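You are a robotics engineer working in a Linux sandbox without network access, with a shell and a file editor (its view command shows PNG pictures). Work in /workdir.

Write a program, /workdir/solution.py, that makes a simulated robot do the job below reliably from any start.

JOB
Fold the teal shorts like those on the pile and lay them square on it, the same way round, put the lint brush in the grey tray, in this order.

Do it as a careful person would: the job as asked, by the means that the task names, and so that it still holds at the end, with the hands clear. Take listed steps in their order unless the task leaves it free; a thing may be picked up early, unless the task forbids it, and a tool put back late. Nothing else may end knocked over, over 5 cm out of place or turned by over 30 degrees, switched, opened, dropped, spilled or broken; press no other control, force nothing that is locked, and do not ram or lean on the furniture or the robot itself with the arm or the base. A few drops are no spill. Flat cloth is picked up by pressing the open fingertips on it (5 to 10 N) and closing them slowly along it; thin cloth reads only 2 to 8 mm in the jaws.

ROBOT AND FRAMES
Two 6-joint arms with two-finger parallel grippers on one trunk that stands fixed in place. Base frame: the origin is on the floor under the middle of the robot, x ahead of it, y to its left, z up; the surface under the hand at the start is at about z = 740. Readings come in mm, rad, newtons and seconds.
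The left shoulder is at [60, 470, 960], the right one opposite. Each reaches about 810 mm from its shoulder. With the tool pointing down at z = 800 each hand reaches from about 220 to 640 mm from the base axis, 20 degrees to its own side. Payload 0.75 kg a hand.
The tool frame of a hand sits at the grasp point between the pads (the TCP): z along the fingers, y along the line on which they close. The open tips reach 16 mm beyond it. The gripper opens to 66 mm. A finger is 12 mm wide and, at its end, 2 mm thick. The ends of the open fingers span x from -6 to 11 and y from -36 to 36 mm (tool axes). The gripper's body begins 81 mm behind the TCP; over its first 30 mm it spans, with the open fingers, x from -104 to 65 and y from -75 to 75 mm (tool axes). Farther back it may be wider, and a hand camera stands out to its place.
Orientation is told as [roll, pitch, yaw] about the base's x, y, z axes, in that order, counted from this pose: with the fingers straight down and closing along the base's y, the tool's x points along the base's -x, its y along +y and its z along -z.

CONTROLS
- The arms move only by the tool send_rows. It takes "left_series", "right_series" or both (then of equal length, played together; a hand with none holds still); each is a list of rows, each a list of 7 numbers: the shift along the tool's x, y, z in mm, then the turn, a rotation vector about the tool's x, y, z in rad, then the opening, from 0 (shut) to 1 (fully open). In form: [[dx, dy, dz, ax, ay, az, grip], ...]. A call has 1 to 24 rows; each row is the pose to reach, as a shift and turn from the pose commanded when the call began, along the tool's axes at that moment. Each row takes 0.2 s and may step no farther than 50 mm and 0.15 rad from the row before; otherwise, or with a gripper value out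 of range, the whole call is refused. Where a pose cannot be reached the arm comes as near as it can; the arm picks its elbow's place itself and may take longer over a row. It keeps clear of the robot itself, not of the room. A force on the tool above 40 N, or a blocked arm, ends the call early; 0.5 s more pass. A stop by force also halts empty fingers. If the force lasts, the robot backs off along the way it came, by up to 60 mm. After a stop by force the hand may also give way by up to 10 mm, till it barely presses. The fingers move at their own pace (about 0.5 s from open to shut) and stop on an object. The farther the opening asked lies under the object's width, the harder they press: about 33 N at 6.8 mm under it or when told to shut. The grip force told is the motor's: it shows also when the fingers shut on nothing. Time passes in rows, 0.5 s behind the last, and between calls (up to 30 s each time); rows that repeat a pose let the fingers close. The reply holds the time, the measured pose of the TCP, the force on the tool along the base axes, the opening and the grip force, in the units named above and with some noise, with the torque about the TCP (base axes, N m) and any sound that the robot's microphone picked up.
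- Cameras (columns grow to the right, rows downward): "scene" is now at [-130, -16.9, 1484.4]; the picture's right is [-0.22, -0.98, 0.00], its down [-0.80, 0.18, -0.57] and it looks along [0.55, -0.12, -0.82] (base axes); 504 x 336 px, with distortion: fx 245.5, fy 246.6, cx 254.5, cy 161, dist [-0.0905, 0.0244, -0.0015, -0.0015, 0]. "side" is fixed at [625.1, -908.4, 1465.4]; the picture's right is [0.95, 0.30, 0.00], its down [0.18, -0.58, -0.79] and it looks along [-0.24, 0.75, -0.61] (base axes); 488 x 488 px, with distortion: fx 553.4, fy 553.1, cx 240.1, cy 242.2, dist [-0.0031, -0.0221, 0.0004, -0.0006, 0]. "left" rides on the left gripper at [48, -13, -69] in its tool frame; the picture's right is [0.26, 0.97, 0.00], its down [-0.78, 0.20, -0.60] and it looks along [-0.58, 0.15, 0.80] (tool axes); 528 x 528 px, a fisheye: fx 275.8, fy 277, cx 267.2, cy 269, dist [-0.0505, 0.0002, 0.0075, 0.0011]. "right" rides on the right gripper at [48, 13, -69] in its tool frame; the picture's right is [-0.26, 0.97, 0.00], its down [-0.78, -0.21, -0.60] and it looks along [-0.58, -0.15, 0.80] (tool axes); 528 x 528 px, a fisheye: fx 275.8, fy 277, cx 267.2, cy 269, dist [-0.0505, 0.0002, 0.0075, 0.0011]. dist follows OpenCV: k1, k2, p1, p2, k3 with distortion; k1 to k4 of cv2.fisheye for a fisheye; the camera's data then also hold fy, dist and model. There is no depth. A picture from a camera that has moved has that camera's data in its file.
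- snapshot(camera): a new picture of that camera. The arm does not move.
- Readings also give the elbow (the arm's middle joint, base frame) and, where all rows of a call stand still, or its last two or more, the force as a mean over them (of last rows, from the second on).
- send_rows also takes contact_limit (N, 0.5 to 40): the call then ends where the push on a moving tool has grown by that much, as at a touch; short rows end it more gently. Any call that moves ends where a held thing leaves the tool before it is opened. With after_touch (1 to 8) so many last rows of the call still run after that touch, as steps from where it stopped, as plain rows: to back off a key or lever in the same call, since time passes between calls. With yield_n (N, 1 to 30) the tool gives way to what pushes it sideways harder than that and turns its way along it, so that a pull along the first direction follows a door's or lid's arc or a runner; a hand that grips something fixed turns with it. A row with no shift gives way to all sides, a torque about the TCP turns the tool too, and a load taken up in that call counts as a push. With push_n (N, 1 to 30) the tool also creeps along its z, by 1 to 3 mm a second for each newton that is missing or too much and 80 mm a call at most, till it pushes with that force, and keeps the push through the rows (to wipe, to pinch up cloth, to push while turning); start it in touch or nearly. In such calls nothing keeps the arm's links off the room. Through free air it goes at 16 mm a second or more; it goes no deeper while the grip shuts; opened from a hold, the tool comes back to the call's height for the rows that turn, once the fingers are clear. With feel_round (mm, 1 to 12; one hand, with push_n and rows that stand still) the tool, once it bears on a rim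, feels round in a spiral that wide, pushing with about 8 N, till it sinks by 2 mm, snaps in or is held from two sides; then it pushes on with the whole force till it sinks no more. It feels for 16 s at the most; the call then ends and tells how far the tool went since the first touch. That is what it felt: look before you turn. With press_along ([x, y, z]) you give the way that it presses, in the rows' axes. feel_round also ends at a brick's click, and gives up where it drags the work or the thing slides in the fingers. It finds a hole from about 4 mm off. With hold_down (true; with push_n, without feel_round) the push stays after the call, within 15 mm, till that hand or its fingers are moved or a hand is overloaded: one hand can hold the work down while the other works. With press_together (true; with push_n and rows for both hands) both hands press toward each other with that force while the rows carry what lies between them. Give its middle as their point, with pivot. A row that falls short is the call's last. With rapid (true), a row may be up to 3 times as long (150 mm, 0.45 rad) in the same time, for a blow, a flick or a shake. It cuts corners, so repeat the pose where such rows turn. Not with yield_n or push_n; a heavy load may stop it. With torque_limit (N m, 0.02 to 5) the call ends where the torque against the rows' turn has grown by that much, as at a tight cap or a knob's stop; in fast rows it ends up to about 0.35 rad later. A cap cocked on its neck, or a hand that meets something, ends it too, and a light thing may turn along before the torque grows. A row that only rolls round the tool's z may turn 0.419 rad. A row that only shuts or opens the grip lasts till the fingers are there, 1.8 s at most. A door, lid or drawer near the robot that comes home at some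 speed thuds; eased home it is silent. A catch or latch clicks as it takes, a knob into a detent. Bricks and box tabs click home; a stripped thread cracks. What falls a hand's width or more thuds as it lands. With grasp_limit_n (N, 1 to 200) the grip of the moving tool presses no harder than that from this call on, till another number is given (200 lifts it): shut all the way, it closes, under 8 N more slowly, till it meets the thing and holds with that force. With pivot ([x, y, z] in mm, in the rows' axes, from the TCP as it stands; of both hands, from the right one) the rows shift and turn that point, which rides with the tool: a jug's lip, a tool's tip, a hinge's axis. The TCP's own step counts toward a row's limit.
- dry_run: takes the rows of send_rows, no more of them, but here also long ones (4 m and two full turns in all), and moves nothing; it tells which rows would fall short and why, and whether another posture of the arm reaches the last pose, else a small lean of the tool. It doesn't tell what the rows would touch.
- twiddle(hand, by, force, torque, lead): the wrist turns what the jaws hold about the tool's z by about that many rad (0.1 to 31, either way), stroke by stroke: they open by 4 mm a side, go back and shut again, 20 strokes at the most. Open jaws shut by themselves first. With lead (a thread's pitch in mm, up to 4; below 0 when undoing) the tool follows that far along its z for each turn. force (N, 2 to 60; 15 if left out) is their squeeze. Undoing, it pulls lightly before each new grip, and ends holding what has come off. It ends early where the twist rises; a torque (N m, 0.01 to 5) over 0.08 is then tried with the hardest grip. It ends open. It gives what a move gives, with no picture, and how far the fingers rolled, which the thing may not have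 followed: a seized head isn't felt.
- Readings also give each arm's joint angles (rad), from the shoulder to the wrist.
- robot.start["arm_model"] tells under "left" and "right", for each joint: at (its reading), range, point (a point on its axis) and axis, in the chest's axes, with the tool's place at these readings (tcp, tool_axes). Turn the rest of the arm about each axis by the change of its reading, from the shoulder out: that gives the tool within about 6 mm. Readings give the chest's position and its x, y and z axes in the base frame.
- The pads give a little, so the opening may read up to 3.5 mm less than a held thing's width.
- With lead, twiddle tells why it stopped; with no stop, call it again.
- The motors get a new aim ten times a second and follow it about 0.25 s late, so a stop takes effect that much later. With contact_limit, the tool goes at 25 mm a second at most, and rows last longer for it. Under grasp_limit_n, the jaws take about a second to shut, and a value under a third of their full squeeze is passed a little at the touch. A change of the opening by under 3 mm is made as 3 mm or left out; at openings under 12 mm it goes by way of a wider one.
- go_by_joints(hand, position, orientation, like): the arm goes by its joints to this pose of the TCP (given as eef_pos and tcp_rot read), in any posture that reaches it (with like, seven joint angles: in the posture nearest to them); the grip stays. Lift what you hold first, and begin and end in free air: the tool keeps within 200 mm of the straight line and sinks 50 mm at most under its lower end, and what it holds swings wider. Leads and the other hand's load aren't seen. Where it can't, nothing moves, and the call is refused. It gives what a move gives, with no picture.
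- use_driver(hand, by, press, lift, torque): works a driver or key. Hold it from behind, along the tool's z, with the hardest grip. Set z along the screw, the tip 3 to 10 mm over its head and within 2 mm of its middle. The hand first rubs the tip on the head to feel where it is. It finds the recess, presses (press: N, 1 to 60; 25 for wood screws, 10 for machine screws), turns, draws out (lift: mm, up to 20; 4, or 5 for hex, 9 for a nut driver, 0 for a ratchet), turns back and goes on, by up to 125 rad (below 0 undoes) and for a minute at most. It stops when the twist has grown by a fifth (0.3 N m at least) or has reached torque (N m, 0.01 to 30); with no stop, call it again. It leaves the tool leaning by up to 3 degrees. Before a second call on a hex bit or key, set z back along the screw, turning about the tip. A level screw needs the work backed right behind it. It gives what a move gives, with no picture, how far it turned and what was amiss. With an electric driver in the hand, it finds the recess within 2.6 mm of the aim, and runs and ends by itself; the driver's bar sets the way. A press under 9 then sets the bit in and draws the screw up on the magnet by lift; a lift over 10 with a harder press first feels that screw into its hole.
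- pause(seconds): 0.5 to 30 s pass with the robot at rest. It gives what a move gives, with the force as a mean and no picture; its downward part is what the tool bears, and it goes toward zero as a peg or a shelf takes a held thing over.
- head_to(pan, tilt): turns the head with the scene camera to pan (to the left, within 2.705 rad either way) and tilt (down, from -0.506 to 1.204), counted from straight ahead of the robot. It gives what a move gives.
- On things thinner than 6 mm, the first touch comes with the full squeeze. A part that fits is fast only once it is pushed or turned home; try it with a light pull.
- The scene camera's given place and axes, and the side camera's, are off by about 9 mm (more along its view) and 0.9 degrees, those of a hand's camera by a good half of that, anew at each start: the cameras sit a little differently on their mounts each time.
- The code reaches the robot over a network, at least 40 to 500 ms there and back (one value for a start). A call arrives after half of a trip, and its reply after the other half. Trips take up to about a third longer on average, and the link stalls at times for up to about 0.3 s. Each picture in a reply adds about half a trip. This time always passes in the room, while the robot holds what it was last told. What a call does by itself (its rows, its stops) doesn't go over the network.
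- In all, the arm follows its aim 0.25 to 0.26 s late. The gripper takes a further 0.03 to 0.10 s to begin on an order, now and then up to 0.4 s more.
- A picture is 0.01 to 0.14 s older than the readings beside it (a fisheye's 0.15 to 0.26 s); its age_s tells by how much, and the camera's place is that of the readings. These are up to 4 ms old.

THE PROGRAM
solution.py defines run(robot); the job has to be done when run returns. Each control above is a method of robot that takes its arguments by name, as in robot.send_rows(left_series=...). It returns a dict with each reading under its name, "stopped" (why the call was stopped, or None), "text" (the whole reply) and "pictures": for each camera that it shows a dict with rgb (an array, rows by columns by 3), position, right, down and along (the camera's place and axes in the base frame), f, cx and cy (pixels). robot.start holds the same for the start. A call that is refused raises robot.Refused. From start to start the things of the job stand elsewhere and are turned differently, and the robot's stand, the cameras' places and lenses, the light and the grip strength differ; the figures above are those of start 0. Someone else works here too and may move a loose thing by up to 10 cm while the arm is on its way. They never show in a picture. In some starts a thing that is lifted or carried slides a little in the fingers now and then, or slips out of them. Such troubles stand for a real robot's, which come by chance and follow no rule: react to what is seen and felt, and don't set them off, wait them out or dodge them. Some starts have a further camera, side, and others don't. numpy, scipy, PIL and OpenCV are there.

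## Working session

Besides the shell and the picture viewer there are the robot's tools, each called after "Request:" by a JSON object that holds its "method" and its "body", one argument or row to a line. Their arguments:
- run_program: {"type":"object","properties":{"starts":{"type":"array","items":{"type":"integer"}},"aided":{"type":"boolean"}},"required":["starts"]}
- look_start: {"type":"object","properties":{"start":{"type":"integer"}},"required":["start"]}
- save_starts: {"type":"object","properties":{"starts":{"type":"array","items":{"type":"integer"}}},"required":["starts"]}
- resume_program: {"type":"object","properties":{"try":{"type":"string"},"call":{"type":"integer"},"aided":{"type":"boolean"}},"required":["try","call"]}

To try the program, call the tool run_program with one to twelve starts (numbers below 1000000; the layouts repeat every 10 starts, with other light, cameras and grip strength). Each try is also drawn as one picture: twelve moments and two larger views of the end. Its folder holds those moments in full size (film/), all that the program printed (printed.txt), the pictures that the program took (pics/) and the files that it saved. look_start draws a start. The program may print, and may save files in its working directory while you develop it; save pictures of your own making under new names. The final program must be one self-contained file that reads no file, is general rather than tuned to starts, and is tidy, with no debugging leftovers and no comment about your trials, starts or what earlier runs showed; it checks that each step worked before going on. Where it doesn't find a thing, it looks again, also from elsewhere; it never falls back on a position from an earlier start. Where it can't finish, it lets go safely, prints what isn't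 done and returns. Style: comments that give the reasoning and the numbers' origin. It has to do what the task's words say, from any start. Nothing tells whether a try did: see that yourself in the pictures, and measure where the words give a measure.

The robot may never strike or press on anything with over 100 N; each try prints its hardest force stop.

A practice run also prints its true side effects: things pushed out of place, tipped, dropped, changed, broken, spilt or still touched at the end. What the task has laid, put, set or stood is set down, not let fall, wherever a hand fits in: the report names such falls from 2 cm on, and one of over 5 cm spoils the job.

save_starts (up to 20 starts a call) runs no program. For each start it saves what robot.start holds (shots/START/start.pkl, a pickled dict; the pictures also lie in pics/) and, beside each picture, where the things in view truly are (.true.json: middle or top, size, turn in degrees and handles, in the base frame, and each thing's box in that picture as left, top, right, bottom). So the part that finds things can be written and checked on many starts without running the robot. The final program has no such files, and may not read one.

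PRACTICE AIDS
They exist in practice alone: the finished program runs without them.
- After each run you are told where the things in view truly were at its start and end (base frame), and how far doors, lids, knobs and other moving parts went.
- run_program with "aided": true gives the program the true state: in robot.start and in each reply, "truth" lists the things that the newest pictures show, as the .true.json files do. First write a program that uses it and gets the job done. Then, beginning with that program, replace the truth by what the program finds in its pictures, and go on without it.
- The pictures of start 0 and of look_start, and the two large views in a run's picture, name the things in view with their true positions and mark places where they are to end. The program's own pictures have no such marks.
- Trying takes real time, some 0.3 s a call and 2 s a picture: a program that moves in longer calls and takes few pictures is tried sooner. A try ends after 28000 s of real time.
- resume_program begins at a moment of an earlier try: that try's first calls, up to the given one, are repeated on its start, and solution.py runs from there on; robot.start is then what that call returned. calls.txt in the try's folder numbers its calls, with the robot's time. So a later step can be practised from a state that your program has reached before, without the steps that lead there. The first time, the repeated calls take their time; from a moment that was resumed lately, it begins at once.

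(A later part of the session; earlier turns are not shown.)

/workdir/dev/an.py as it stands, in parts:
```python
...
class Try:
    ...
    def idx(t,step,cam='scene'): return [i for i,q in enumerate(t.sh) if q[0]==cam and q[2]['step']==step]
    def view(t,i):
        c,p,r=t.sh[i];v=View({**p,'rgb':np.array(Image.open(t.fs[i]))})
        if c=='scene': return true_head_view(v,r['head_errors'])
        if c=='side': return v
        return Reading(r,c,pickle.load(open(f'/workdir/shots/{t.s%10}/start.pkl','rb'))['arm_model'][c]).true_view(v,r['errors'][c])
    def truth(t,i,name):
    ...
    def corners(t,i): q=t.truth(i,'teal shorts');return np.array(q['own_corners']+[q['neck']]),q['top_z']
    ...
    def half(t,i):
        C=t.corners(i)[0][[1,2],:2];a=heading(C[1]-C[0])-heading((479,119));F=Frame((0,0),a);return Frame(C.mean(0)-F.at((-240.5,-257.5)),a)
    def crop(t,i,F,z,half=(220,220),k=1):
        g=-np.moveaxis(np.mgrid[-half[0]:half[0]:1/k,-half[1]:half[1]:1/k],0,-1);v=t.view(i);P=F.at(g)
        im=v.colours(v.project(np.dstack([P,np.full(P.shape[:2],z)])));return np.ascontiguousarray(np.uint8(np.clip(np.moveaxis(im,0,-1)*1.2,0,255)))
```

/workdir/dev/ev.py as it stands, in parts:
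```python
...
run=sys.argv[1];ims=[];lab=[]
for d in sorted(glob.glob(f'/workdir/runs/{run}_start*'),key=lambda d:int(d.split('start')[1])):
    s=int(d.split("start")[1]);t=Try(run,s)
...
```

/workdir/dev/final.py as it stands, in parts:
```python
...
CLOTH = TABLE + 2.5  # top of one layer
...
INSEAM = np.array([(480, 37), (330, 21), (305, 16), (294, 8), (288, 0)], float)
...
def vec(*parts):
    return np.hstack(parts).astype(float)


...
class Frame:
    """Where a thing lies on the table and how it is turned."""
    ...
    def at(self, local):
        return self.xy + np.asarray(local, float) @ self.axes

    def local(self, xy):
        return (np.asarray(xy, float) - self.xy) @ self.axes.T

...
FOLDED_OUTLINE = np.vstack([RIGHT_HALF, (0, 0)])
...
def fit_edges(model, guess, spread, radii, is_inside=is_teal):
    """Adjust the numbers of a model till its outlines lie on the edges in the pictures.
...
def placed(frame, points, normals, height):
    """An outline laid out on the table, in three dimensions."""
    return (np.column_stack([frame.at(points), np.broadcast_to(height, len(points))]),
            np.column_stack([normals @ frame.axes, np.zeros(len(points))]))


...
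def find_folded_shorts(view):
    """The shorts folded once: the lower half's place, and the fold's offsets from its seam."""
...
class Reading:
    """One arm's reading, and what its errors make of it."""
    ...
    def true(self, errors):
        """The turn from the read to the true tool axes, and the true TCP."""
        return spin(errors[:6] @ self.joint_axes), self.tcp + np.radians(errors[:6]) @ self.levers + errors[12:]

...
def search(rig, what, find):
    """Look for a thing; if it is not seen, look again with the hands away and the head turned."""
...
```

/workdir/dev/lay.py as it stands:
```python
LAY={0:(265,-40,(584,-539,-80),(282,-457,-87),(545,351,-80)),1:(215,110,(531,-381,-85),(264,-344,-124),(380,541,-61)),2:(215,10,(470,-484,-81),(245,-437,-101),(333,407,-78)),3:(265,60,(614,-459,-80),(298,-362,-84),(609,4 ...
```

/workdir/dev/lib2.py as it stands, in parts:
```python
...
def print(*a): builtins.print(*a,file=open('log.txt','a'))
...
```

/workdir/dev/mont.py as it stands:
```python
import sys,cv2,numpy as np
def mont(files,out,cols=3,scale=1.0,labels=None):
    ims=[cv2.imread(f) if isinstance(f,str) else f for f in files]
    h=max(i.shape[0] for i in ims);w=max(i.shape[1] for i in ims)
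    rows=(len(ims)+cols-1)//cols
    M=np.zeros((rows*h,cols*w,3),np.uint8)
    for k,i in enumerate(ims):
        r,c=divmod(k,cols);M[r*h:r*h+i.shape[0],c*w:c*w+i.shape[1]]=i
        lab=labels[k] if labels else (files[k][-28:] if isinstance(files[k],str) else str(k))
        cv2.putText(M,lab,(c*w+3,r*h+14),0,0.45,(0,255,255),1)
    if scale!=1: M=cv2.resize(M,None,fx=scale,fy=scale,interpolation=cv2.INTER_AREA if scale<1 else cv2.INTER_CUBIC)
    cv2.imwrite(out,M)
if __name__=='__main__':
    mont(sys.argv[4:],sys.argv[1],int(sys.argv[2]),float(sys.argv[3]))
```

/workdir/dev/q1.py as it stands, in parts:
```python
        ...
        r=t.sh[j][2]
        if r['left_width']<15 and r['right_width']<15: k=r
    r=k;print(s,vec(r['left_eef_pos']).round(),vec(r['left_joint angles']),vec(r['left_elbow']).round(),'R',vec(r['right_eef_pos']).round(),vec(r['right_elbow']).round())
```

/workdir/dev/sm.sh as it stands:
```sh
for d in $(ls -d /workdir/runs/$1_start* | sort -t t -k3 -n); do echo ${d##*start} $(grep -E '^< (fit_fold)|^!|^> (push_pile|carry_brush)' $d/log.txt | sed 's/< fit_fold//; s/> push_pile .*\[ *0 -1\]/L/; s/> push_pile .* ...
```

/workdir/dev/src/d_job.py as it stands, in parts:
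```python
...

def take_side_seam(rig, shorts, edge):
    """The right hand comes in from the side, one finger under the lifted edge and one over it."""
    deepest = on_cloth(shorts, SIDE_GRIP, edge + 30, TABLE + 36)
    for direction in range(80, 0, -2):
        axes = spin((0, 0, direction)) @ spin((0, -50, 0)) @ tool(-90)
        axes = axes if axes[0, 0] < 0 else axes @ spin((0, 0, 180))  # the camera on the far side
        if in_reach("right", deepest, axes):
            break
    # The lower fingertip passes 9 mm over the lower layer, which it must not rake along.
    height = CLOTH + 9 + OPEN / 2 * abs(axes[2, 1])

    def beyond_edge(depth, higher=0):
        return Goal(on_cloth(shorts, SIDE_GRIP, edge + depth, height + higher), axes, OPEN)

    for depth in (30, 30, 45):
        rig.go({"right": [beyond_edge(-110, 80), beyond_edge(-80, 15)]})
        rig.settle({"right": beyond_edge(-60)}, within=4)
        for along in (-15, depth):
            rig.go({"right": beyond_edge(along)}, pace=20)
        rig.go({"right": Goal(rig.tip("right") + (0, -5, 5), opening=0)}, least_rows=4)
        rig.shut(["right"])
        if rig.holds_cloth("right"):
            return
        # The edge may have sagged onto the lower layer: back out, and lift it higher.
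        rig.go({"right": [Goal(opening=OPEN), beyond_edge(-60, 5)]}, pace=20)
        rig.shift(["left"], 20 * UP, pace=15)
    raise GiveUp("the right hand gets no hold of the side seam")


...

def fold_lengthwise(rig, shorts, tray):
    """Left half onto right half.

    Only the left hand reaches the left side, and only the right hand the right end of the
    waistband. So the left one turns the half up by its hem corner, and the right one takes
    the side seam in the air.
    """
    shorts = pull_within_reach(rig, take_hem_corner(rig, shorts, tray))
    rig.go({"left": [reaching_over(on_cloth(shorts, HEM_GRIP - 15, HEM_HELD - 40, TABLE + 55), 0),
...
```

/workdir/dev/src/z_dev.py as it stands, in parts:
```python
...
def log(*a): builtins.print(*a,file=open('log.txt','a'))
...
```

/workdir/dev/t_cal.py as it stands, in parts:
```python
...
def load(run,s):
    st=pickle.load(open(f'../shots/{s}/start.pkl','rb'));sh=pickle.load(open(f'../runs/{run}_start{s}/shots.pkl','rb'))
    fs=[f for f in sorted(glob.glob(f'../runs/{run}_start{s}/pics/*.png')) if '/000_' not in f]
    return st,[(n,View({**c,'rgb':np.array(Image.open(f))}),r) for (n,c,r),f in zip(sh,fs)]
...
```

View /tmp/a.png

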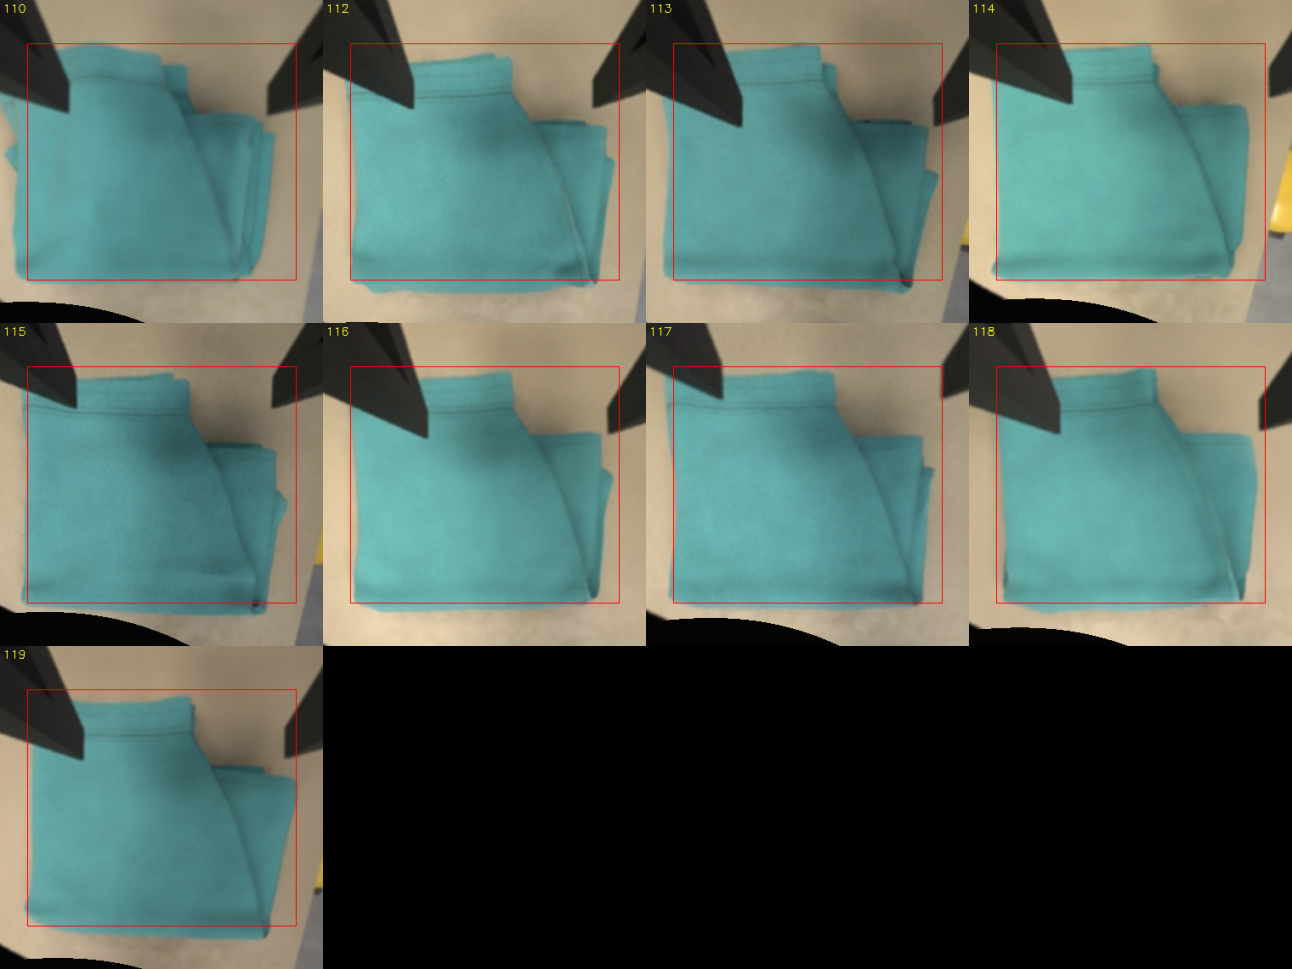

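```bash
cd /workdir/dev; cat > q2.py <<'E'
from an import *
import re
rows=[]
for run in sys.argv[1:]:
  for d in sorted(glob.glob(f'/workdir/runs/{run}_start*')):
    s=int(d.split('start')[1]);t=Try(run,s)
    I=[i for i in t.idx('fold_lengthwise') if t.sh[i][2]['left_width']<15 and t.sh[i][2]['right_width']<15]
    if not I: continue
    g=t.idx('take_side_seam')[0];C0=t.corners(g)[0];C1=t.corners(I[0])[0];e=t.idx('fold_lengthwise')[-1];C2=t.corners(e)[0]
    H=t.half(g);f=[l for l in t.log if l.startswith('< fit_fold')][0][11:]
    def tip(i,h):
        r=t.sh[i][2];R=Reading(r,h,pickle.load(open(f'/workdir/shots/{s%10}/start.pkl','rb'))['arm_model'][h]);tu,p=R.true(r['errors'][h]);p=p+16*(tu@R.axes)[:,2];return vec(H.local(t.T.at(t.E.local(p[:2]))),p[2]-740)
    L=lambda c:H.local(c[:2])
    rows.append((L(C1[3])[1],f'{run[1:]}/{s:<3} grab Lw{L(C0[3])} l{tip(g,"left")} r{tip(g,"right")} | 3rd r{tip(I[0],"right")} Lw{L(C1[3])} n{L(C1[4])} {f} | end Lw-Rw{L(C2[3])-L(C2[2])} Lh-Rh{L(C2[0])-L(C2[1])} n{L(C2[4])}'.replace('.]',']').replace('. ',' ').replace('  ',' ').replace('  ',' ').replace('[ ','[')))
for _,r in sorted(rows): print(r)
E
python3 q2.py 017 018 019 021
```

```text
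21/117 grab Lw[-7 -13] l[-447 -71 101] r[-265 -10 31] | 3rd r[-263 -224 35] Lw[-12 -214] n[-3 -22] [-23.5 -15.8] | end Lw-Rw[-8 -15] Lh-Rh[0 3] n[-3 -21]
18/72 grab Lw[-13 -23] l[-451 -65 95] r[-273 -11 36] | 3rd r[-273 -220 44] Lw[-16 -212] n[-5 -22] [-21.5 -15.2] | end Lw-Rw[-8 -12] Lh-Rh[2 -6] n[-8 -22]
17/36 grab Lw[-4 -7] l[-443 -67 99] r[-269 -12 33] | 3rd r[-267 -222 45] Lw[-16 -212] n[-3 -20] [-19.5 -14.5] | end Lw-Rw[-10 -12] Lh-Rh[2 -0] n[-3 -20]
21/112 grab Lw[-12 -14] l[-453 -62 97] r[-272 -9 35] | 3rd r[-270 -220 43] Lw[-16 -208] n[-5 -18] [-21.1 -14.8] | end Lw-Rw[-8 -9] Lh-Rh[1 -7] n[-10 -17]
18/52 grab Lw[-5 3] l[-446 -66 94] r[-272 -9 37] | 3rd r[-274 -221 44] Lw[-10 -199] n[-3 -12] [-15.9 -15.1] | end Lw-Rw[-2 1] Lh-Rh[12 -9] n[-4 -12]
17/37 grab Lw[-2 4] l[-443 -75 102] r[-266 -14 34] | 3rd r[-262 -223 50] Lw[-4 -199] n[-3 -11] [-14.5 -10.5] | end Lw-Rw[-1 1] Lh-Rh[9 -12] n[-3 -10]
18/70 grab Lw[-8 5] l[-451 -65 95] r[-273 -16 30] | 3rd r[-274 -226 34] Lw[-13 -197] n[-9 -10] [-14.8 -10.1] | end Lw-Rw[-4 -0] Lh-Rh[-7 -4] n[-13 -12]
21/119 grab Lw[-7 2] l[-447 -61 95] r[-272 -15 33] | 3rd r[-267 -224 45] Lw[-10 -196] n[-5 -9] [-15 -8] | end Lw-Rw[-4 3] Lh-Rh[19 -19] n[-8 -7]
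18/82 grab Lw[-6 1] l[-447 -60 98] r[-271 -9 37] | 3rd r[-268 -222 44] Lw[-12 -195] n[-4 -9] [-18 -10.2] | end Lw-Rw[-3 3] Lh-Rh[15 -7] n[-10 -9]
18/49 grab Lw[-9 3] l[-452 -61 95] r[-269 -15 33] | 3rd r[-269 -221 45] Lw[-14 -194] n[-4 -10] [-15.2 -4.3] | end Lw-Rw[-6 5] Lh-Rh[1 7] n[-9 -8]
21/116 grab Lw[-7 -5] l[-451 -61 102] r[-273 -13 36] | 3rd r[-270 -223 45] Lw[-7 -192] n[-3 -8] [-12 -12.6] | end Lw-Rw[-1 6] Lh-Rh[17 -6] n[-4 -8]
21/115 grab Lw[-4 7] l[-448 -59 98] r[-264 -13 30] | 3rd r[-262 -224 36] Lw[-5 -192] n[-3 -6] [-16.6 -10.2] | end Lw-Rw[-1 8] Lh-Rh[26 -5] n[-9 -5]
19/50 grab Lw[-1 13] l[-446 -62 91] r[-270 -14 34] | 3rd r[-270 -222 46] Lw[-5 -191] n[-4 -7] [-14.4 -10.9] | end Lw-Rw[0 9] Lh-Rh[24 -9] n[-9 -5]
21/114 grab Lw[-7 1] l[-451 -62 99] r[-270 -16 29] | 3rd r[-266 -225 35] Lw[-8 -189] n[-3 -6] [-10.6 -5.2] | end Lw-Rw[-4 10] Lh-Rh[15 5] n[-8 -5]
17/34 grab Lw[-3 12] l[-443 -69 101] r[-269 -16 29] | 3rd r[-267 -220 49] Lw[-9 -186] n[-3 -4] [-5.3 -1.5] | end Lw-Rw[-2 10] Lh-Rh[18 9] n[-4 -5]
18/62 grab Lw[-5 8] l[-453 -59 96] r[-272 -8 37] | 3rd r[-269 -223 44] Lw[-7 -185] n[-4 -5] [-11.9 -9.1] | end Lw-Rw[1 13] Lh-Rh[19 -5] n[-11 -4]
18/90 grab Lw[-4 19] l[-448 -65 96] r[-275 -18 31] | 3rd r[-273 -224 45] Lw[-8 -185] n[-9 -5] [-5 -5.7] | end Lw-Rw[-1 15] Lh-Rh[4 1] n[-15 -3]
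18/59 grab Lw[-7 10] l[-449 -63 94] r[-269 -15 31] | 3rd r[-266 -222 45] Lw[-7 -183] n[-4 -4] [-7.7 -3.4] | end Lw-Rw[-2 10] Lh-Rh[14 4] n[-10 -4]
17/39 grab Lw[-1 12] l[-452 -58 97] r[-273 -12 33] | 3rd r[-269 -220 45] Lw[-5 -181] n[-3 -3] [-9.1 -0.4] | end Lw-Rw[7 17] Lh-Rh[2 4] n[-3 -3]
18/100 grab Lw[-2 16] l[-451 -57 96] r[-269 -11 34] | 3rd r[-272 -223 33] Lw[-5 -179] n[-5 -2] [-4.8 -3.5] | end Lw-Rw[3 21] Lh-Rh[24 -15] n[-14 -1]
21/118 grab Lw[-3 24] l[-439 -57 96] r[-273 -14 34] | 3rd r[-272 -226 34] Lw[-8 -178] n[-5 -2] [-0.2 -0.2] | end Lw-Rw[2 13] Lh-Rh[13 8] n[-5 -4]
17/35 grab Lw[2 38] l[-437 -63 101] r[-266 -15 32] | 3rd r[-262 -222 47] Lw[0 -172] n[-2 0] [2.8 -0.3] | end Lw-Rw[6 17] Lh-Rh[19 -7] n[-5 -2]
21/110 grab Lw[-13 11] l[-455 -61 94] r[-272 -17 33] | 3rd r[-270 -224 45] Lw[-22 -171] n[-15 -1] [3.6 -3.8] | end Lw-Rw[-14 20] Lh-Rh[-15 18] n[-32 -3]
18/50 grab Lw[-16 36] l[-445 -62 95] r[-270 -15 33] | 3rd r[-273 -227 33] Lw[-21 -166] n[-23 1] [6.7 -12.6] | end Lw-Rw[-13 28] Lh-Rh[-3 30] n[-37 2]
21/111 grab Lw[-1 32] l[-444 -53 93] r[-272 -16 31] | 3rd r[-270 -224 35] Lw[-5 -165] n[-9 1] [6.8 -4 ] | end Lw-Rw[-0 30] Lh-Rh[22 47] n[-21 0]
21/113 grab Lw[-1 28] l[-437 -58 96] r[-268 -11 34] | 3rd r[-262 -223 35] Lw[1 -163] n[-2 0] [3.1 1.8] | end Lw-Rw[6 14] Lh-Rh[24 -2] n[-4 -3]
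17/38 grab Lw[3 47] l[-429 -57 97] r[-268 -15 32] | 3rd r[-271 -212 60] Lw[-2 -163] n[-2 0] [7.7 11.8] | end Lw-Rw[7 24] Lh-Rh[31 8] n[-3 -1]
17/30 grab Lw[-1 32] l[-451 -61 90] r[-272 -15 35] | 3rd r[-272 -212 57] Lw[-6 -160] n[-3 -1] [6.7 9.6] | end Lw-Rw[6 29] Lh-Rh[13 28] n[-5 -1]
17/31 grab Lw[1 41] l[-435 -59 94] r[-265 -14 33] | 3rd r[-269 -219 49] Lw[-4 -158] n[-5 1] [7.7 4 ] | end Lw-Rw[4 25] Lh-Rh[14 20] n[-6 0]
19/80 grab Lw[-18 47] l[-447 -61 91] r[-271 -15 31] | 3rd r[-271 -224 46] Lw[-23 -153] n[-22 3] [10.9 -4.3] | end Lw-Rw[-17 25] Lh-Rh[-17 29] n[-39 2]
18/60 grab Lw[-11 57] l[-446 -62 92] r[-270 5 31] | 3rd r[-269 -224 33] Lw[-10 -151] n[-11 2] [9.8 -0 ] | end Lw-Rw[-9 22] Lh-Rh[-2 12] n[-23 0]
17/33 grab Lw[4 63] l[-434 -63 96] r[-264 -13 34] | 3rd r[-259 -222 49] Lw[8 -148] n[-2 0] [11.3 8.7] | end Lw-Rw[11 19] Lh-Rh[29 -3] n[-3 -2]
19/60 grab Lw[-7 57] l[-446 -61 90] r[-272 -14 33] | 3rd r[-272 -225 34] Lw[-8 -144] n[-15 2] [14.7 -3.4] | end Lw-Rw[-5 26] Lh-Rh[7 23] n[-31 1]
17/40 grab Lw[-12 64] l[-461 -65 93] r[-280 -17 32] | 3rd r[-279 -209 69] Lw[-15 -132] n[-13 -8] [23.8 25.7] | end Lw-Rw[-3 62] Lh-Rh[2 47] n[-14 -7]
```

```bash
cd /workdir/dev; cat > q3.py <<'E'
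from an import *
def ff(view, shorts, guess):
    part = np.linspace(0.05, 0.95, 30)
    def model(numbers):
        points = np.column_stack([-INSEAM[-1, 0] * part, np.interp(part, (0, 1), numbers)])
        return [(view, *placed(shorts, points, np.tile((0.0, 1), (len(part), 1)), CLOTH + 4))]
    numbers, (on_edge,) = fit_edges(model, guess, vec(60, 60), (14, 6, 3))
    return numbers,on_edge.sum()
rows=[];X=[]
for run in sys.argv[1:]:
  for d in sorted(glob.glob(f'/workdir/runs/{run}_start*')):
    s=int(d.split('start')[1]);t=Try(run,s)
    I=[i for i in t.idx('fold_lengthwise') if t.sh[i][2]['left_width']<15 and t.sh[i][2]['right_width']<15]
    J=t.idx('fold_lengthwise')
    if not J: continue
    g=J[0];C0=t.corners(g)[0];H=t.half(g)
    l=[l for l in t.log if l.startswith('> take_side_seam')][0];e=eval(l.split('F')[1].split(')')[0]+')');S=Frame(e[:2],e[2])
    f,n=ff(t.view(g),S,(110,130))
    Lw3=H.local(t.corners(I[0])[0][3][:2])[1] if I else np.nan
    rows.append((f[0],f'{run[1:]}/{s:<3} {f} n{n} Lw{H.local(C0[3][:2])} Lh{H.local(C0[0][:2])} Lw3 {Lw3:.0f}'));X.append((*f,H.local(C0[3][:2])[1],Lw3))
for _,r in sorted(rows): print(r)
X=np.array(X);X=X[~np.isnan(X[:,3])];np.set_printoptions(precision=2)
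for cols in ([0],[1],[0,1],[2]):
    A=np.column_stack([X[:,cols],np.ones(len(X))]);c=np.linalg.lstsq(A,X[:,3],rcond=None)[0];print(cols,c,(A@c-X[:,3]).std(),X[:,3].std())
E
python3 q3.py 017 018 019 021
```

```text
18/72  [76. 92.] n26 Lw[-13. -23.] Lh[-467.  -55.] Lw3 -212
21/117 [78. 89.] n24 Lw[ -6. -12.] Lh[-468.  -61.] Lw3 -214
21/112 [79. 99.] n24 Lw[-12. -12.] Lh[-476.  -56.] Lw3 -208
17/36  [84. 88.] n24 Lw[-4. -6.] Lh[-464.  -63.] Lw3 -212
18/82  [85. 97.] n23 Lw[-6.  1.] Lh[-460.  -58.] Lw3 -195
21/116 [ 86. 100.] n24 Lw[-7. -2.] Lh[-459.  -52.] Lw3 -192
18/52  [86. 96.] n25 Lw[-5.  3.] Lh[-467.  -63.] Lw3 -199
21/115 [87. 96.] n22 Lw[-4.  8.] Lh[-459.  -57.] Lw3 -192
18/62  [88. 98.] n25 Lw[-5.  8.] Lh[-458.  -56.] Lw3 -185
21/114 [89. 98.] n23 Lw[-6.  2.] Lh[-465.  -56.] Lw3 -189
17/39  [ 89. 100.] n27 Lw[-1. 14.] Lh[-473.  -47.] Lw3 -181
18/49  [89. 98.] n28 Lw[-9.  2.] Lh[-475.  -50.] Lw3 -194
21/119 [90. 99.] n24 Lw[-7.  2.] Lh[-469.  -52.] Lw3 -196
19/50  [90. 96.] n22 Lw[-1. 14.] Lh[-456.  -56.] Lw3 -191
18/70  [90. 96.] n23 Lw[-8.  6.] Lh[-462.  -60.] Lw3 -197
18/59  [90. 97.] n25 Lw[-7. 10.] Lh[-457.  -46.] Lw3 -183
18/100 [ 91. 101.] n27 Lw[-2. 16.] Lh[-471.  -53.] Lw3 -179
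17/37  [92. 96.] n24 Lw[-2.  4.] Lh[-468.  -68.] Lw3 -199
21/110 [ 93. 108.] n28 Lw[-13.  10.] Lh[-474.  -54.] Lw3 -171
17/34  [ 96. 100.] n25 Lw[-2. 13.] Lh[-455.  -61.] Lw3 -186
18/90  [98. 98.] n25 Lw[-4. 19.] Lh[-459.  -61.] Lw3 -185
21/113 [ 99. 105.] n21 Lw[-1. 28.] Lh[-449.  -55.] Lw3 -163
17/30  [101. 105.] n29 Lw[-1. 33.] Lh[-461.  -54.] Lw3 -160
21/118 [102. 106.] n24 Lw[-3. 24.] Lh[-456.  -45.] Lw3 -178
21/111 [105. 107.] n26 Lw[-1. 32.] Lh[-445.  -42.] Lw3 -165
17/35  [106. 103.] n18 Lw[ 2. 38.] Lh[-456.  -58.] Lw3 -172
17/31  [106. 102.] n23 Lw[ 1. 41.] Lh[-447.  -55.] Lw3 -158
18/50  [108. 104.] n26 Lw[-17.  37.] Lh[-457.  -51.] Lw3 -166
18/80  [111. 109.] n27 Lw[-16.  44.] Lh[-464.  -57.] Lw3 nan
17/38  [112. 105.] n23 Lw[ 3. 47.] Lh[-444.  -52.] Lw3 -163
19/80  [113. 109.] n27 Lw[-18.  47.] Lh[-469.  -56.] Lw3 -153
19/60  [115. 105.] n26 Lw[-7. 57.] Lh[-458.  -57.] Lw3 -144
18/60  [117. 110.] n26 Lw[-10.  59.] Lh[-463.  -56.] Lw3 -152
17/33  [117. 106.] n20 Lw[ 4. 63.] Lh[-443.  -59.] Lw3 -148
17/40  [122. 120.] n30 Lw[-12.  66.] Lh[-468.  -37.] Lw3 -132
[0] [   1.61 -334.75] 7.285712424804526 20.661981857810257
[1] [   3.   -481.85] 8.990728765190957 20.661981857810257
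[0, 1] [   1.05    1.3  -411.72] 5.792258545904507 20.661981857810257
[2] [   0.87 -196.34] 6.012818630275688 20.661981857810257
```

```bash
cd /workdir/dev; sed -n '/> lay_on_pile/,/< lay_on_pile/p' ../runs/021_start110/log.txt | grep -v '\] l' | cut -c1-125; sed -n '/> take_crease/,/< take_crease/p' ../runs/020_start34/log.txt | grep -v '\] l' | cut -c1-125
```

```text
> lay_on_pile  F(459,-240,16.9)
> take_crease 
< fit_part F(656,244,-2.5)
< fit_fold [ 6.2 10.5]
> pinch   5.5
      [149.1] r 15  [374.2  35.7 797.9] e [ 7.6 -1.8 -7.6] F [ -6.6 -11.1   0.8] w 66.0 0.0 
      [150.1] r 1  [374.1  36.5 766.9] e [ 7.5 -1.   5.4] F [ 0.7 -1.7  3.8] w 66.0 0.0 
      [151.8] r 2  [370.7  36.5 754.1] e [ 4.1 -1.  -0.4] F [ -7.9 -14.7   5.5] w 66.0 0.0 
      [153.0] r 2  [368.1  37.3 752.2] e [ 1.4 -0.2 -2.3] F [4.5 2.5 5.4] w 66.0 0.0 
      [154.2] r 2  [367.6  36.8 751.7] e [ 1.  -0.7 -2.8] F [5.1 3.2 2.8] w 66.0 0.0 
      [155.6] r 3  [369.1  36.  750.2] e [ 1.5 -0.8  6.7] F [ 1.5 -3.3  5.1] w 66.0 0.1 
      [157.7] r 4 P [369.5  34.5 744.7] e [ 0.4 -1.5 -5.5] F [-0.1 -4.6  6. ] w 63.0 0.1 
      [159.3] r 4 P [369.7  35.  744. ] e [ 0.2  0.4 -0.8] F [ -4.9 -14.3   8.9] w 63.0 0.1 
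      [162.0] r 1  [371.5  35.7 744. ] e [1.8 0.7 0. ] F [ -5.7 -15.5   7.8] w 7.6 29.5 
      [163.4] r 3  [366.4  33.1 755.2] e [ -5.1  -2.6 -16.7] F [ 0.2 -4.4  1.5] w 7.6 29.4 
< pinch True
< take_crease (F(656,244,-2.5),[ 6.2 10.5])
      [166.9] r 13  [ 380.6    9.  1041.7] e [-11.6   5.7 -10.3] F [ 3.1  5.  -3.8] w 7.6 29.4 
      [171.5] r 19  [ 617.4 -253.  1061. ] e [-6.2 -0.2 14. ] F [-13.5  -3.9  -5.7] w 7.6 28.7 
      [175.1] r 14  [ 503.  -293.4  924.1] e [ 3.8 -2.8 -7.9] F [ 9.4  5.1 -1.5] w 7.6 29.1 
      [178.5] r 13  [ 378.9 -325.5  806. ] e [4.1 3.  4. ] F [ 4.8  2.3 -2.1] w 7.3 28.5 
      [179.9] r 3  [ 363.4 -329.5  793.1] e [0.9 2.8 5.1] F [0.9 0.7 3.5] w 7.3 28.5 
      [180.9] r 1  [ 359.8 -331.9  786.8] e [-2.6  0.4 -1.2] F [-3.9  1.   1.2] w 7.3 28.8 
      [182.1] r 1  [ 360.7 -334.   786.7] e [ 0.8 -2.2 -0.1] F [-2.   0.6  1.5] w 36.3 0.1 
      [183.7] r 4  [ 338.  -343.2  851.4] e [ 1.3 -1.9 -5.3] F [ 5.3  3.2 -4.1] w 36.3 0.0 
< lay_on_pile None
> take_crease 
< fit_part F(690,270,-1.2)
< fit_fold [3.7 5.2]
> pinch   5.5
      [136.8] r 15  [419.    5.4 797.3] e [ 14.2 -14.3  -8.2] F [ -9.  -12.    1.4] w 66.0 0.0 
      [137.7] r 1  [408.2  22.1 765.5] e [3.4 2.5 4. ] F [0.2 0.3 4.3] w 66.0 0.1 
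      [138.8] r 2  [403.6  22.  754.5] e [-1.2  2.3 -0. ] F [1.1 1.3 2.1] w 66.0 0.0 
      [139.8] r 2  [403.6  19.3 752. ] e [-1.2 -0.4 -2.5] F [-3.4 -4.8  1.8] w 66.0 0.1 
      [140.9] r 2  [403.4  17.6 751.5] e [-1.4 -2.1 -3. ] F [ -9.1 -13.    1.4] w 66.0 0.1 
      [142.8] r 3  [404.  17. 745.] e [ 0.6 -0.6  1.5] F [-11.1 -14.5   2.8] w 62.0 0.0 
      [144.8] r 4 P [405.4  19.3 741.2] e [ 1.4  2.3 -3.8] F [-3.9 -5.4  8.8] w 62.0 0.1 
      [146.2] r 4 P [405.6  19.4 741.2] e [ 0.2  0.2 -0. ] F [-6.8 -8.6  9.7] w 62.0 0.6 
      [148.8] r 1  [407.1  21.9 741.3] e [1.5 2.5 0.1] F [0.8 2.  8.1] w 10.2 26.9 
      [150.1] r 3  [400.5  16.2 745. ] e [ -6.6  -5.7 -24.3] F [ 1.1  2.7 -5.1] w 9.9 25.5 
< pinch True
< take_crease (F(690,270,-1.2),[3.7 5.2])
```

```bash
cd /workdir/dev; grep -E '#(2[0-9]|3[0-9])' ../runs/021_start110/log.txt | cut -c1-100; ls ../runs/021_start110/film; python3 - <<'E'
from an import *
ims=[];lab=[]
for run,s,F in (('021',110,Frame((656,244),-2.5)),('020',34,Frame((690,270),-1.2)),('021',116,None)):
    t=Try(run,s);i=t.idx('take_crease')[0]
    if F is None: F=find_folded_shorts(t.view(i))[0]
    im=t.crop(i,Frame(F.at((-240,-150)),F.yaw),745,(280,220),1)[...,::-1].copy()
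    P=np.int32([(220-(y+150),280-(x+240)) for x,y in FOLDED_OUTLINE]);cv2.polylines(im,[P],True,(0,0,255),1)
    ims.append(im);lab.append(str(s))
mont(ims,'/tmp/a.png',3,1,lab)
E
```

```text
   #20 SH [[189,-219,830],[195,-271,719],[664,-155,745],[651,-129,756]] n[657,42,749] top836 B(282,-
   #22 SH [[182,-256,746],[196,-275,717],[664,-156,745],[651,-135,757]] n[655,40,750] top770 B(282,-
   #28 SH [[172,-14,725],[198,-42,693],[644,49,745],[631,72,758]] n[654,246,746] top767 B(282,-456,7
   #29 SH [[172,-14,725],[198,-42,693],[644,49,745],[631,72,758]] n[654,246,746] top767 B(282,-456,7
   #31 SH [[547,-320,779],[480,-78,773],[500,-32,744],[581,-194,784]] n[520,-18,782] top816 B(282,-4
   #33 SH [[591,-494,779],[556,-246,773],[581,-202,744],[642,-375,783]] n[600,-193,781] top817 B(282
   #35 SH [[648,-646,779],[613,-397,773],[639,-354,744],[700,-528,783]] n[660,-345,782] top817 B(282
00_0s.png
01_27s.png
02_65s.png
03_84s.png
04_98s.png
05_136s.png
06_190s.png
07_227s.png
08_230s.png
09_265s.png
10_302s.png
11_310s.png
```

View /tmp/a.png

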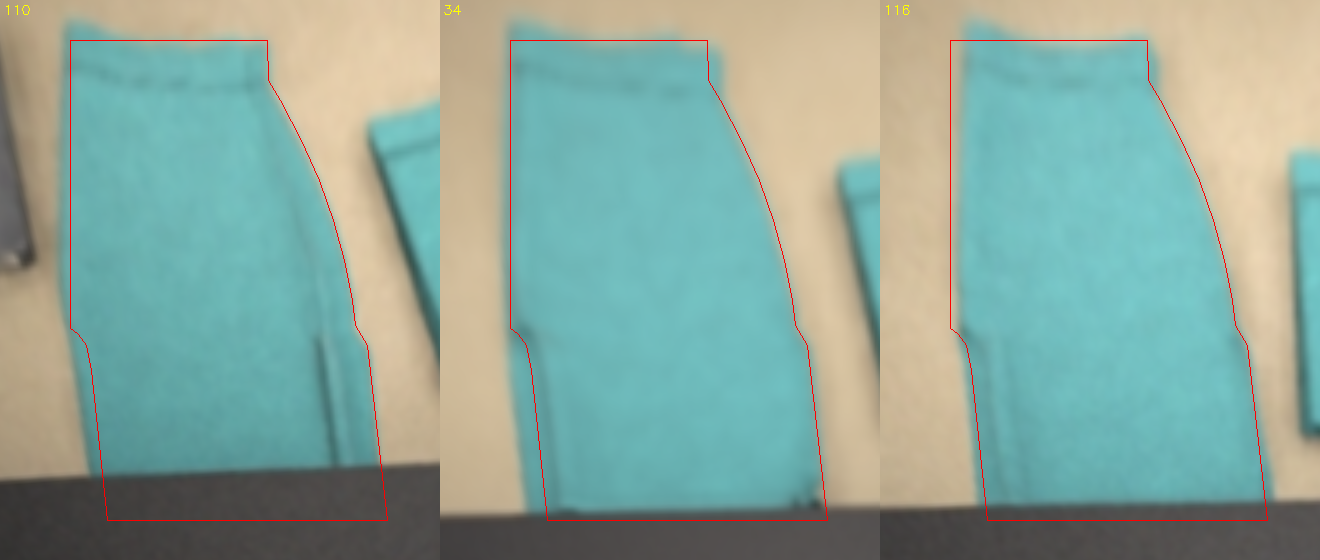

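```bash
cd /workdir/dev; sed -n '/< calibrate/,/< take_side_seam/p' ../runs/021_start110/log.txt | grep -E '#|^<|\] l.* w [0-9]\.|\] l 4 P|\] r 4' | cut -c1-115; python3 - <<'E'
from an import *
ims=[];lab=[]
for run,s in (('021',110),('021',111),('021',116),('018',90)):
    t=Try(run,s)
    for i in t.idx('pull_within_reach')[:1]+t.idx('take_hem_corner')[:1]+t.idx('fold_lengthwise')[:1]:
        if len(ims)>=8: break
        im=np.array(Image.open(t.fs[i]).convert('RGB'))[70:250,100:340];ims.append(cv2.resize(im[...,::-1],None,fx=1.4,fy=1.4));lab.append(f'{s} {t.sh[i][2]["step"]}')
mont(ims,'/tmp/a.png',4,1,lab)
E
```

```text
< calibrate F(745,-43,-0.1)
   #12 SH [[265,277,746],[265,-357,746],[745,-238,747],[744,155,751]] n[745,-40,742] top758 B(282,-456,751,-87,t0) 
< find_tray F(548,349,10.0)
      [51.4] l 4 P [286.1 267.7 741.5] e [ 0.2 -0.5 -0.4] F [-0.4  1.9 11.7] w 41.6 0.0 
      [52.8] l 1  [286.  266.5 741.7] e [-0.1 -1.2  0.2] F [-0.6  0.5 12.3] w 2.0 32.9 
      [54.2] l 3  [282.8 269.2 760.9] e [-3.2  2.7 -8.8] F [ 4.  -2.4 -6.7] w 2.0 32.7 
< pinch True
   #13 SH [[268,274,771],[269,-355,745],[735,-226,745],[733,166,750]] n[734,-27,742] top773 B(282,-456,751,-87,t0) 
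< fit_part F(734,-23,1.9)
< take_hem_corner F(734,-23,1.9)
      [56.9] l 5  [282.2 272.  857.9] e [-0.6  2.7 -2.1] F [ 0.9 -0.9 -6.5] w 2.0 32.6 
      [59.3] l 8  [318.2 379.7 861.5] e [ 1.9 -5.7  3.6] F [ 7.6 -2.9 -3.3] w 2.0 32.9 
   #14 SH [[304,383,870],[196,-245,726],[668,-158,745],[701,224,750]] n[683,36,742] top873 B(282,-456,751,-87,t0) T
< fit_part F(680,39,-3.8)
< pull_within_reach F(680,39,-3.8)
      [64.8] l 19  [228.4   8.2 833. ] e [ 1.9  9.4 -7. ] F [-1.9  7.6  1.8] w 1.7 33.4 
   #15 SH [[211,16,834],[195,-245,725],[668,-158,745],[675,51,755]] n[683,39,742] top842 B(282,-456,751,-87,t0) P(5
< fit_part F(678,41,-3.2)
      [74.5] r 4  [415.3  38.4 772.9] e [-0.4  1.9 -8.8] F [ 3.8  4.5 -0.5] w 2.3 32.6 
< take_side_seam None
```

View /tmp/a.png

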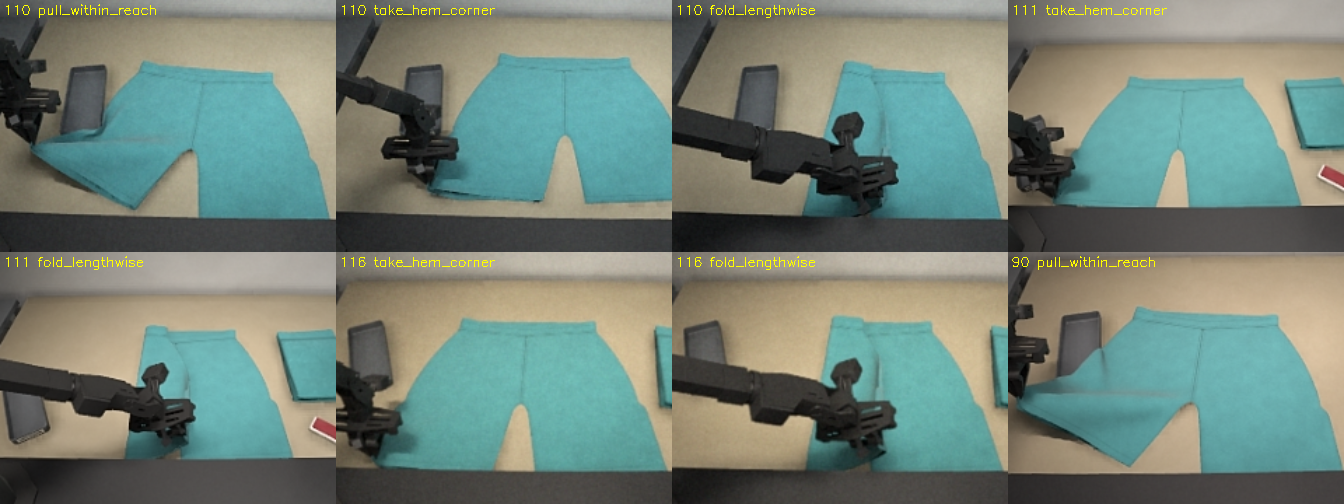

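```bash
cd /workdir/dev; sed -n '/> return_pile/,/< return_pile/p' ../runs/021_start113/log.txt | grep -vE '^< (push|find_brush)' | sed 's/SH.*top[0-9]*//; s/ w 6.*//' | cut -c1-130 | head -52; sed -n '/> return_pile/,/< return_pile/p' ../runs/021_start114/log.txt | grep -E '#|^> push|^< find_pile|^> carry' | sed 's/SH.*top[0-9]*//' | cut -c1-130
```

```text
> return_pile  F(456,-228,17.6) F(610,-463,10.6)
> push_pile  F(456,-228,17.6) F(553,-376,13.2) [-41.7 168.5] [ 0 -1]
      [187.4] r 16  [354.8 -63.2 781.6] e [  0.5 -16.5  -1.4] F [1.1 1.7 2.4]
      [188.8] r 3  [358.8 -51.9 751.6] e [ 3.1 -0.5 -1.4] F [1.3 1.4 3.7]
      [190.2] r 3  [354.2 -77.8 739.2] e [-10.6   2.2 -13.8] F [ 5.7 14.8 -4.9]
      [194.2] r 16  [ 472.  -221.2  749.7] e [-1.5 -0.1 -3.3] F [ 6.   7.9 -5.1]
      [196.3] r 7  [ 466.1 -184.7  866.9] e [ 2.9 -7.4 -5.1] F [ 0.3  0.4 -5.4]
      [200.1] r 15  [ 296.2 -576.5 1011.2] e [ 6.2 11.   1.2] F [ 0.  -0.6 -5. ]
   #31  B(298,-362,751,-84,t0) P(535,-389,16) P(525,-382,12) T(609,457,33)
< find_pile F(527,-392,14.4)
> push_pile  F(527,-392,14.4) F(593,-467,10.6) [-75.5 168.5] [ 0 -1]
      [205.3] r 16  [ 405.1 -227.3  787.8] e [  1.5 -13.9   4.8] F [0.8 2.  2.4]
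      [206.7] r 3  [ 407.  -221.4  752.1] e [ 2.2 -3.1 -0.9] F [1.3 1.1 2.6]
      [208.1] r 3  [ 405.4 -244.3  741.7] e [ -6.9   3.  -11.3] F [ 7.1  8.1 -4.9]
      [210.8] r 10  [ 485.  -309.1  761.1] e [-2.5  6.3  8.1] F [-8.6 -1.7  2.5]
      [213.0] r 7  [ 481.4 -282.5  854.8] e [  2.2 -11.2 -17.2] F [ 2.   0.8 -6.1]
      [216.5] r 14  [ 295.1 -576.5 1011.9] e [ 5.1 11.   1.9] F [ 0.1 -0.5 -5.6]
   #33  B(298,-362,751,-84,t0) P(565,-467,17) P(549,-450,15) T(609,457,33)
< find_pile F(558,-481,16.5)
> push_pile  F(558,-481,16.5) F(610,-463,10.6) [-149.    17.3] [1 0]
      [219.7] r 6  [ 380.3 -527.5  792.7] e [  4.1 -10.8   9.7] F [ 1.8 -1.3  2.5]
      [221.1] r 3  [ 381.1 -515.9  751.7] e [ 0.1 -0.6 -1.3] F [-0.1 -0.2  3.4]
      [222.5] r 3  [ 406.5 -507.8  751.2] e [-3.2 -1.  -1.8] F [-5.2 -0.2  1.4]
      [224.4] r 6  [ 457.4 -477.   753. ] e [-2.8 -3.8 -0. ] F [-10.7  -1.    4.1]
      [226.6] r 7  [ 415.1 -473.1  863.4] e [-0.9  8.4 -8.6] F [ 0.4  0.1 -6.6]
      [228.6] r 6  [ 295.7 -580.4 1009. ] e [ 5.7  7.1 -1. ] F [ 0.3  0.  -3.7]
   #35  B(298,-362,751,-84,t0) P(600,-452,14) P(584,-434,12) T(609,457,33)
< find_pile F(590,-466,13.9)
> push_pile  F(590,-466,13.9) F(610,-463,11.3) [-149.    45.5] [1 0]
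      [231.9] r 7  [ 400.4 -480.1  791.2] e [ -0.2 -14.6   8.2] F [ 0.9 -0.3  3.3]
      [233.3] r 3  [ 406.4 -465.3  753.3] e [ 0.9 -1.   0.3] F [ 2.4 -0.2  4.6]
      [234.8] r 3  [ 429.  -456.4  749.4] e [-5.6  0.7 -3.6] F [-6.8 -1.4  1.6]
      [236.2] r 3  [ 452.2 -448.4  753.5] e [-2.6 -1.   0.5] F [-10.1  -0.9   3.9]
      [238.4] r 7  [ 409.2 -450.3  862.5] e [-1.5  5.8 -9.5] F [ 0.6  0.6 -5.6]
      [240.6] r 7  [ 296.3 -579.5 1009.7] e [ 6.3  8.  -0.3] F [ 1.3 -0.7 -4. ]
   #37  B(298,-362,751,-84,t0) P(603,-452,14) P(587,-433,12) T(609,457,33)
< find_pile F(593,-464,13.4)
> push_pile  F(593,-464,13.4) F(610,-463,11.1) [-149.    52.3] [1 0]
      [243.9] r 7  [ 401.  -472.3  791.4] e [ -0.6 -16.4   8.4] F [1.7 0.8 3. ]
      [245.3] r 3  [ 404.8 -456.7  751.5] e [-1.7 -1.9 -1.5] F [-1.5 -0.7  3.2]
      [246.6] r 3  [ 434.5 -446.5  753. ] e [-1.2  1.3  0. ] F [-6.  -0.7  1.9]
      [247.8] r 2  [ 451.2 -443.   752.2] e [-2.4 -2.8 -0.8] F [-9.9 -1.9  5.3]
      [250.0] r 7  [ 407.1 -440.5  863.3] e [-2.3  8.4 -8.7] F [ 0.5 -0.1 -6.7]
      [252.2] r 7  [ 294.1 -578.4 1010.8] e [4.1 9.1 0.8] F [ 1.2 -0.5 -4.8]
   #39  B(298,-362,751,-84,t0) P(605,-451,14) P(589,-433,12) T(609,457,33)
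< find_pile F(594,-464,13.3)
> push_pile  F(594,-464,13.3) F(610,-463,11.3) [-149.    49.5] [1 0]
      [255.5] r 7  [ 407.1 -473.1  793.5] e [  3.1 -14.3  10.5] F [ 1.8 -0.4  2.5]
      [256.9] r 3  [ 409.7 -460.6  750.2] e [ 0.8 -3.  -2.8] F [ 1.8 -0.6  4.2]
      [258.1] r 2  [ 408.1 -457.1  749.3] e [-0.7  0.5 -3.7] F [ 3.5  0.6 -1.1]
      [259.4] r 3  [ 433.2 -451.1  754.1] e [-4.9 -0.4  1.1] F [-6.3 -1.   2. ]
      [260.7] r 2  [ 452.1 -445.2  752.1] e [-1.9 -1.6 -0.9] F [-9.8 -2.   6.4]
> push_pile  F(447,-240,15.3) F(549,-388,11.0) [-53.2 168.5] [ 0 -1]
   #31  B(282,-419,751,-90,t0) T(467,529,0) P(497,-404,13) P(491,-400,10)
< find_pile F(503,-412,13.2)
> carry_brush  right F(286,-423,-88.0) F(340,0,180.0) 740.0
   #35  B(340,3,751,-178,t0) T(467,529,0) P(497,-404,13) P(491,-400,10)
> push_pile  F(503,-412,13.2) F(571,-420,10.1) [-149.    66.6] [1 0]
   #36  B(340,3,751,-178,t0) T(467,529,0) P(560,-391,15) P(554,-388,13)
< find_pile F(566,-399,15.6)
> push_pile  F(566,-399,15.6) F(571,-420,12.8) [ 38.1 168.5] [ 0 -1]
   #38  B(340,3,751,-178,t0) T(467,529,0) P(569,-426,14) P(562,-423,12)
< find_pile F(574,-434,14.9)
> push_pile  F(574,-434,14.9) F(571,-420,13.0) [ -36.  -168.5] [0 1]
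   #40  B(340,3,751,-178,t0) T(467,529,0) P(566,-423,14) P(561,-421,12)
< find_pile F(573,-433,14.8)
```

```bash
cd /workdir/dev; cat > q4.py <<'E'
import glob,re,sys,numpy as np
for run in sys.argv[1:]:
  out=[]
  for d in sorted(glob.glob(f'/workdir/runs/{run}_start*')):
    L=open(d+'/log.txt').read().splitlines();P=None;cur=None;o=[]
    for l in L:
        if l.startswith('> push_pile'): cur=[{'[ 0 -1]':'L','[1 0]':'N','[0 1]':'R'}[l[l.rindex('['):]]];zs=[]
        elif cur and '] r' in l and zs is not None: zs.append(float(re.search(r'\[ *[-\d.]+ +[-\d.]+ +([-\d.]+) *\] e',l)[1]))
        elif l.startswith(('< push_pile','! push')): cur.append([z-740 for z in zs if z<772]);zs=None
        m=re.findall(r'P\((-?\d+),(-?\d+),(-?\d+)\)',l)
        if len(m)==2:
            Q=np.array(m,int);Q=Q[np.argsort(-Q[:,2])];rel=Q[0]-Q[1]
            if cur and len(cur)==2 and P is not None: o.append(f"{cur[0]}{'/'.join(f'{z:.0f}' for z in cur[1][-3:])}:{np.hypot(*(rel-P)[:2]):.0f}");cur=None
            P=rel
    out.append(d.split('start')[1]+' '+' '.join(o))
  print(run,' | '.join(out))
E
python3 q4.py 016 017 020 021
```

```text
016 20 L8/1:0 L8/3:1 N6/7/9:1 | 21 L8/8/2:1 L9/6:0 | 22 L11/8/-0:1 L8/-0:1 | 23 L6/4/1:1 L8/3:1 N7/3:1 | 24 L2/2/3:0 L7/4:0 N10/7/2:0 | 25 L8/2:1 N6/3:1 | 26 L28/8/3:0 L8/5:1 N12/12/3:0 | 27 L31/8/2:0 | 28 L12/6/4:0 N9/5:0 | 29 L8/2:1 L8/4:1 N8/5:0
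017 30 L18/6:3 L20/13:2 | 31 L20/9:1 L13/15/8:1 | 32  | 33 L12/15/18:1 L16/12:1 N15/14:1 N14/13/18:0 | 34 L14/5:2 N24/24:0 N25:0 N25:0 N23/23:0 N24/24:0 N24/23:0 | 35  | 36 L12/11/14:0 L16/5:1 N16/14:1 N14/13:0 N15/12:0 N15/14:0 N16/15:1 | 37 L13/13/12:1 | 38 L11/11/14:1 | 39 L20/16/3:5 L17/11:1 | 40 L17/5:1 L17/7:1 N16/15:0 | 42 
020 26 L13/13/12:2 L14/3/11:0 N15/12/13:1 | 34 L13/3/8:2 N11/10/12:0 | 40 L14/-2/12:1 L13/6/18:1 N11/15/13:0 | 42 L13/4/11:2 L13/1/11:1
021 110 L9/5/15:2 L14/2/10:1 | 111  | 112 L11/11/11:0 L12/0/13:1 | 113 L12/-1/10:1 L12/2/21:12 N12/11/13:1 N13/9/14:1 N12/13/12:1 N9/14/12:0 N11/13/13:0 N13/11/12:1 | 114 L11/2/9:1 N13/11/11:1 L12/2/10:1 R11/2/7:2 | 115  | 116 L13/11/11:1 L13/3/12:1 N12/10/14:1 | 117 L11/-1/12:1 | 118  | 119 L13/1/11:2 L11/8/15:2
```

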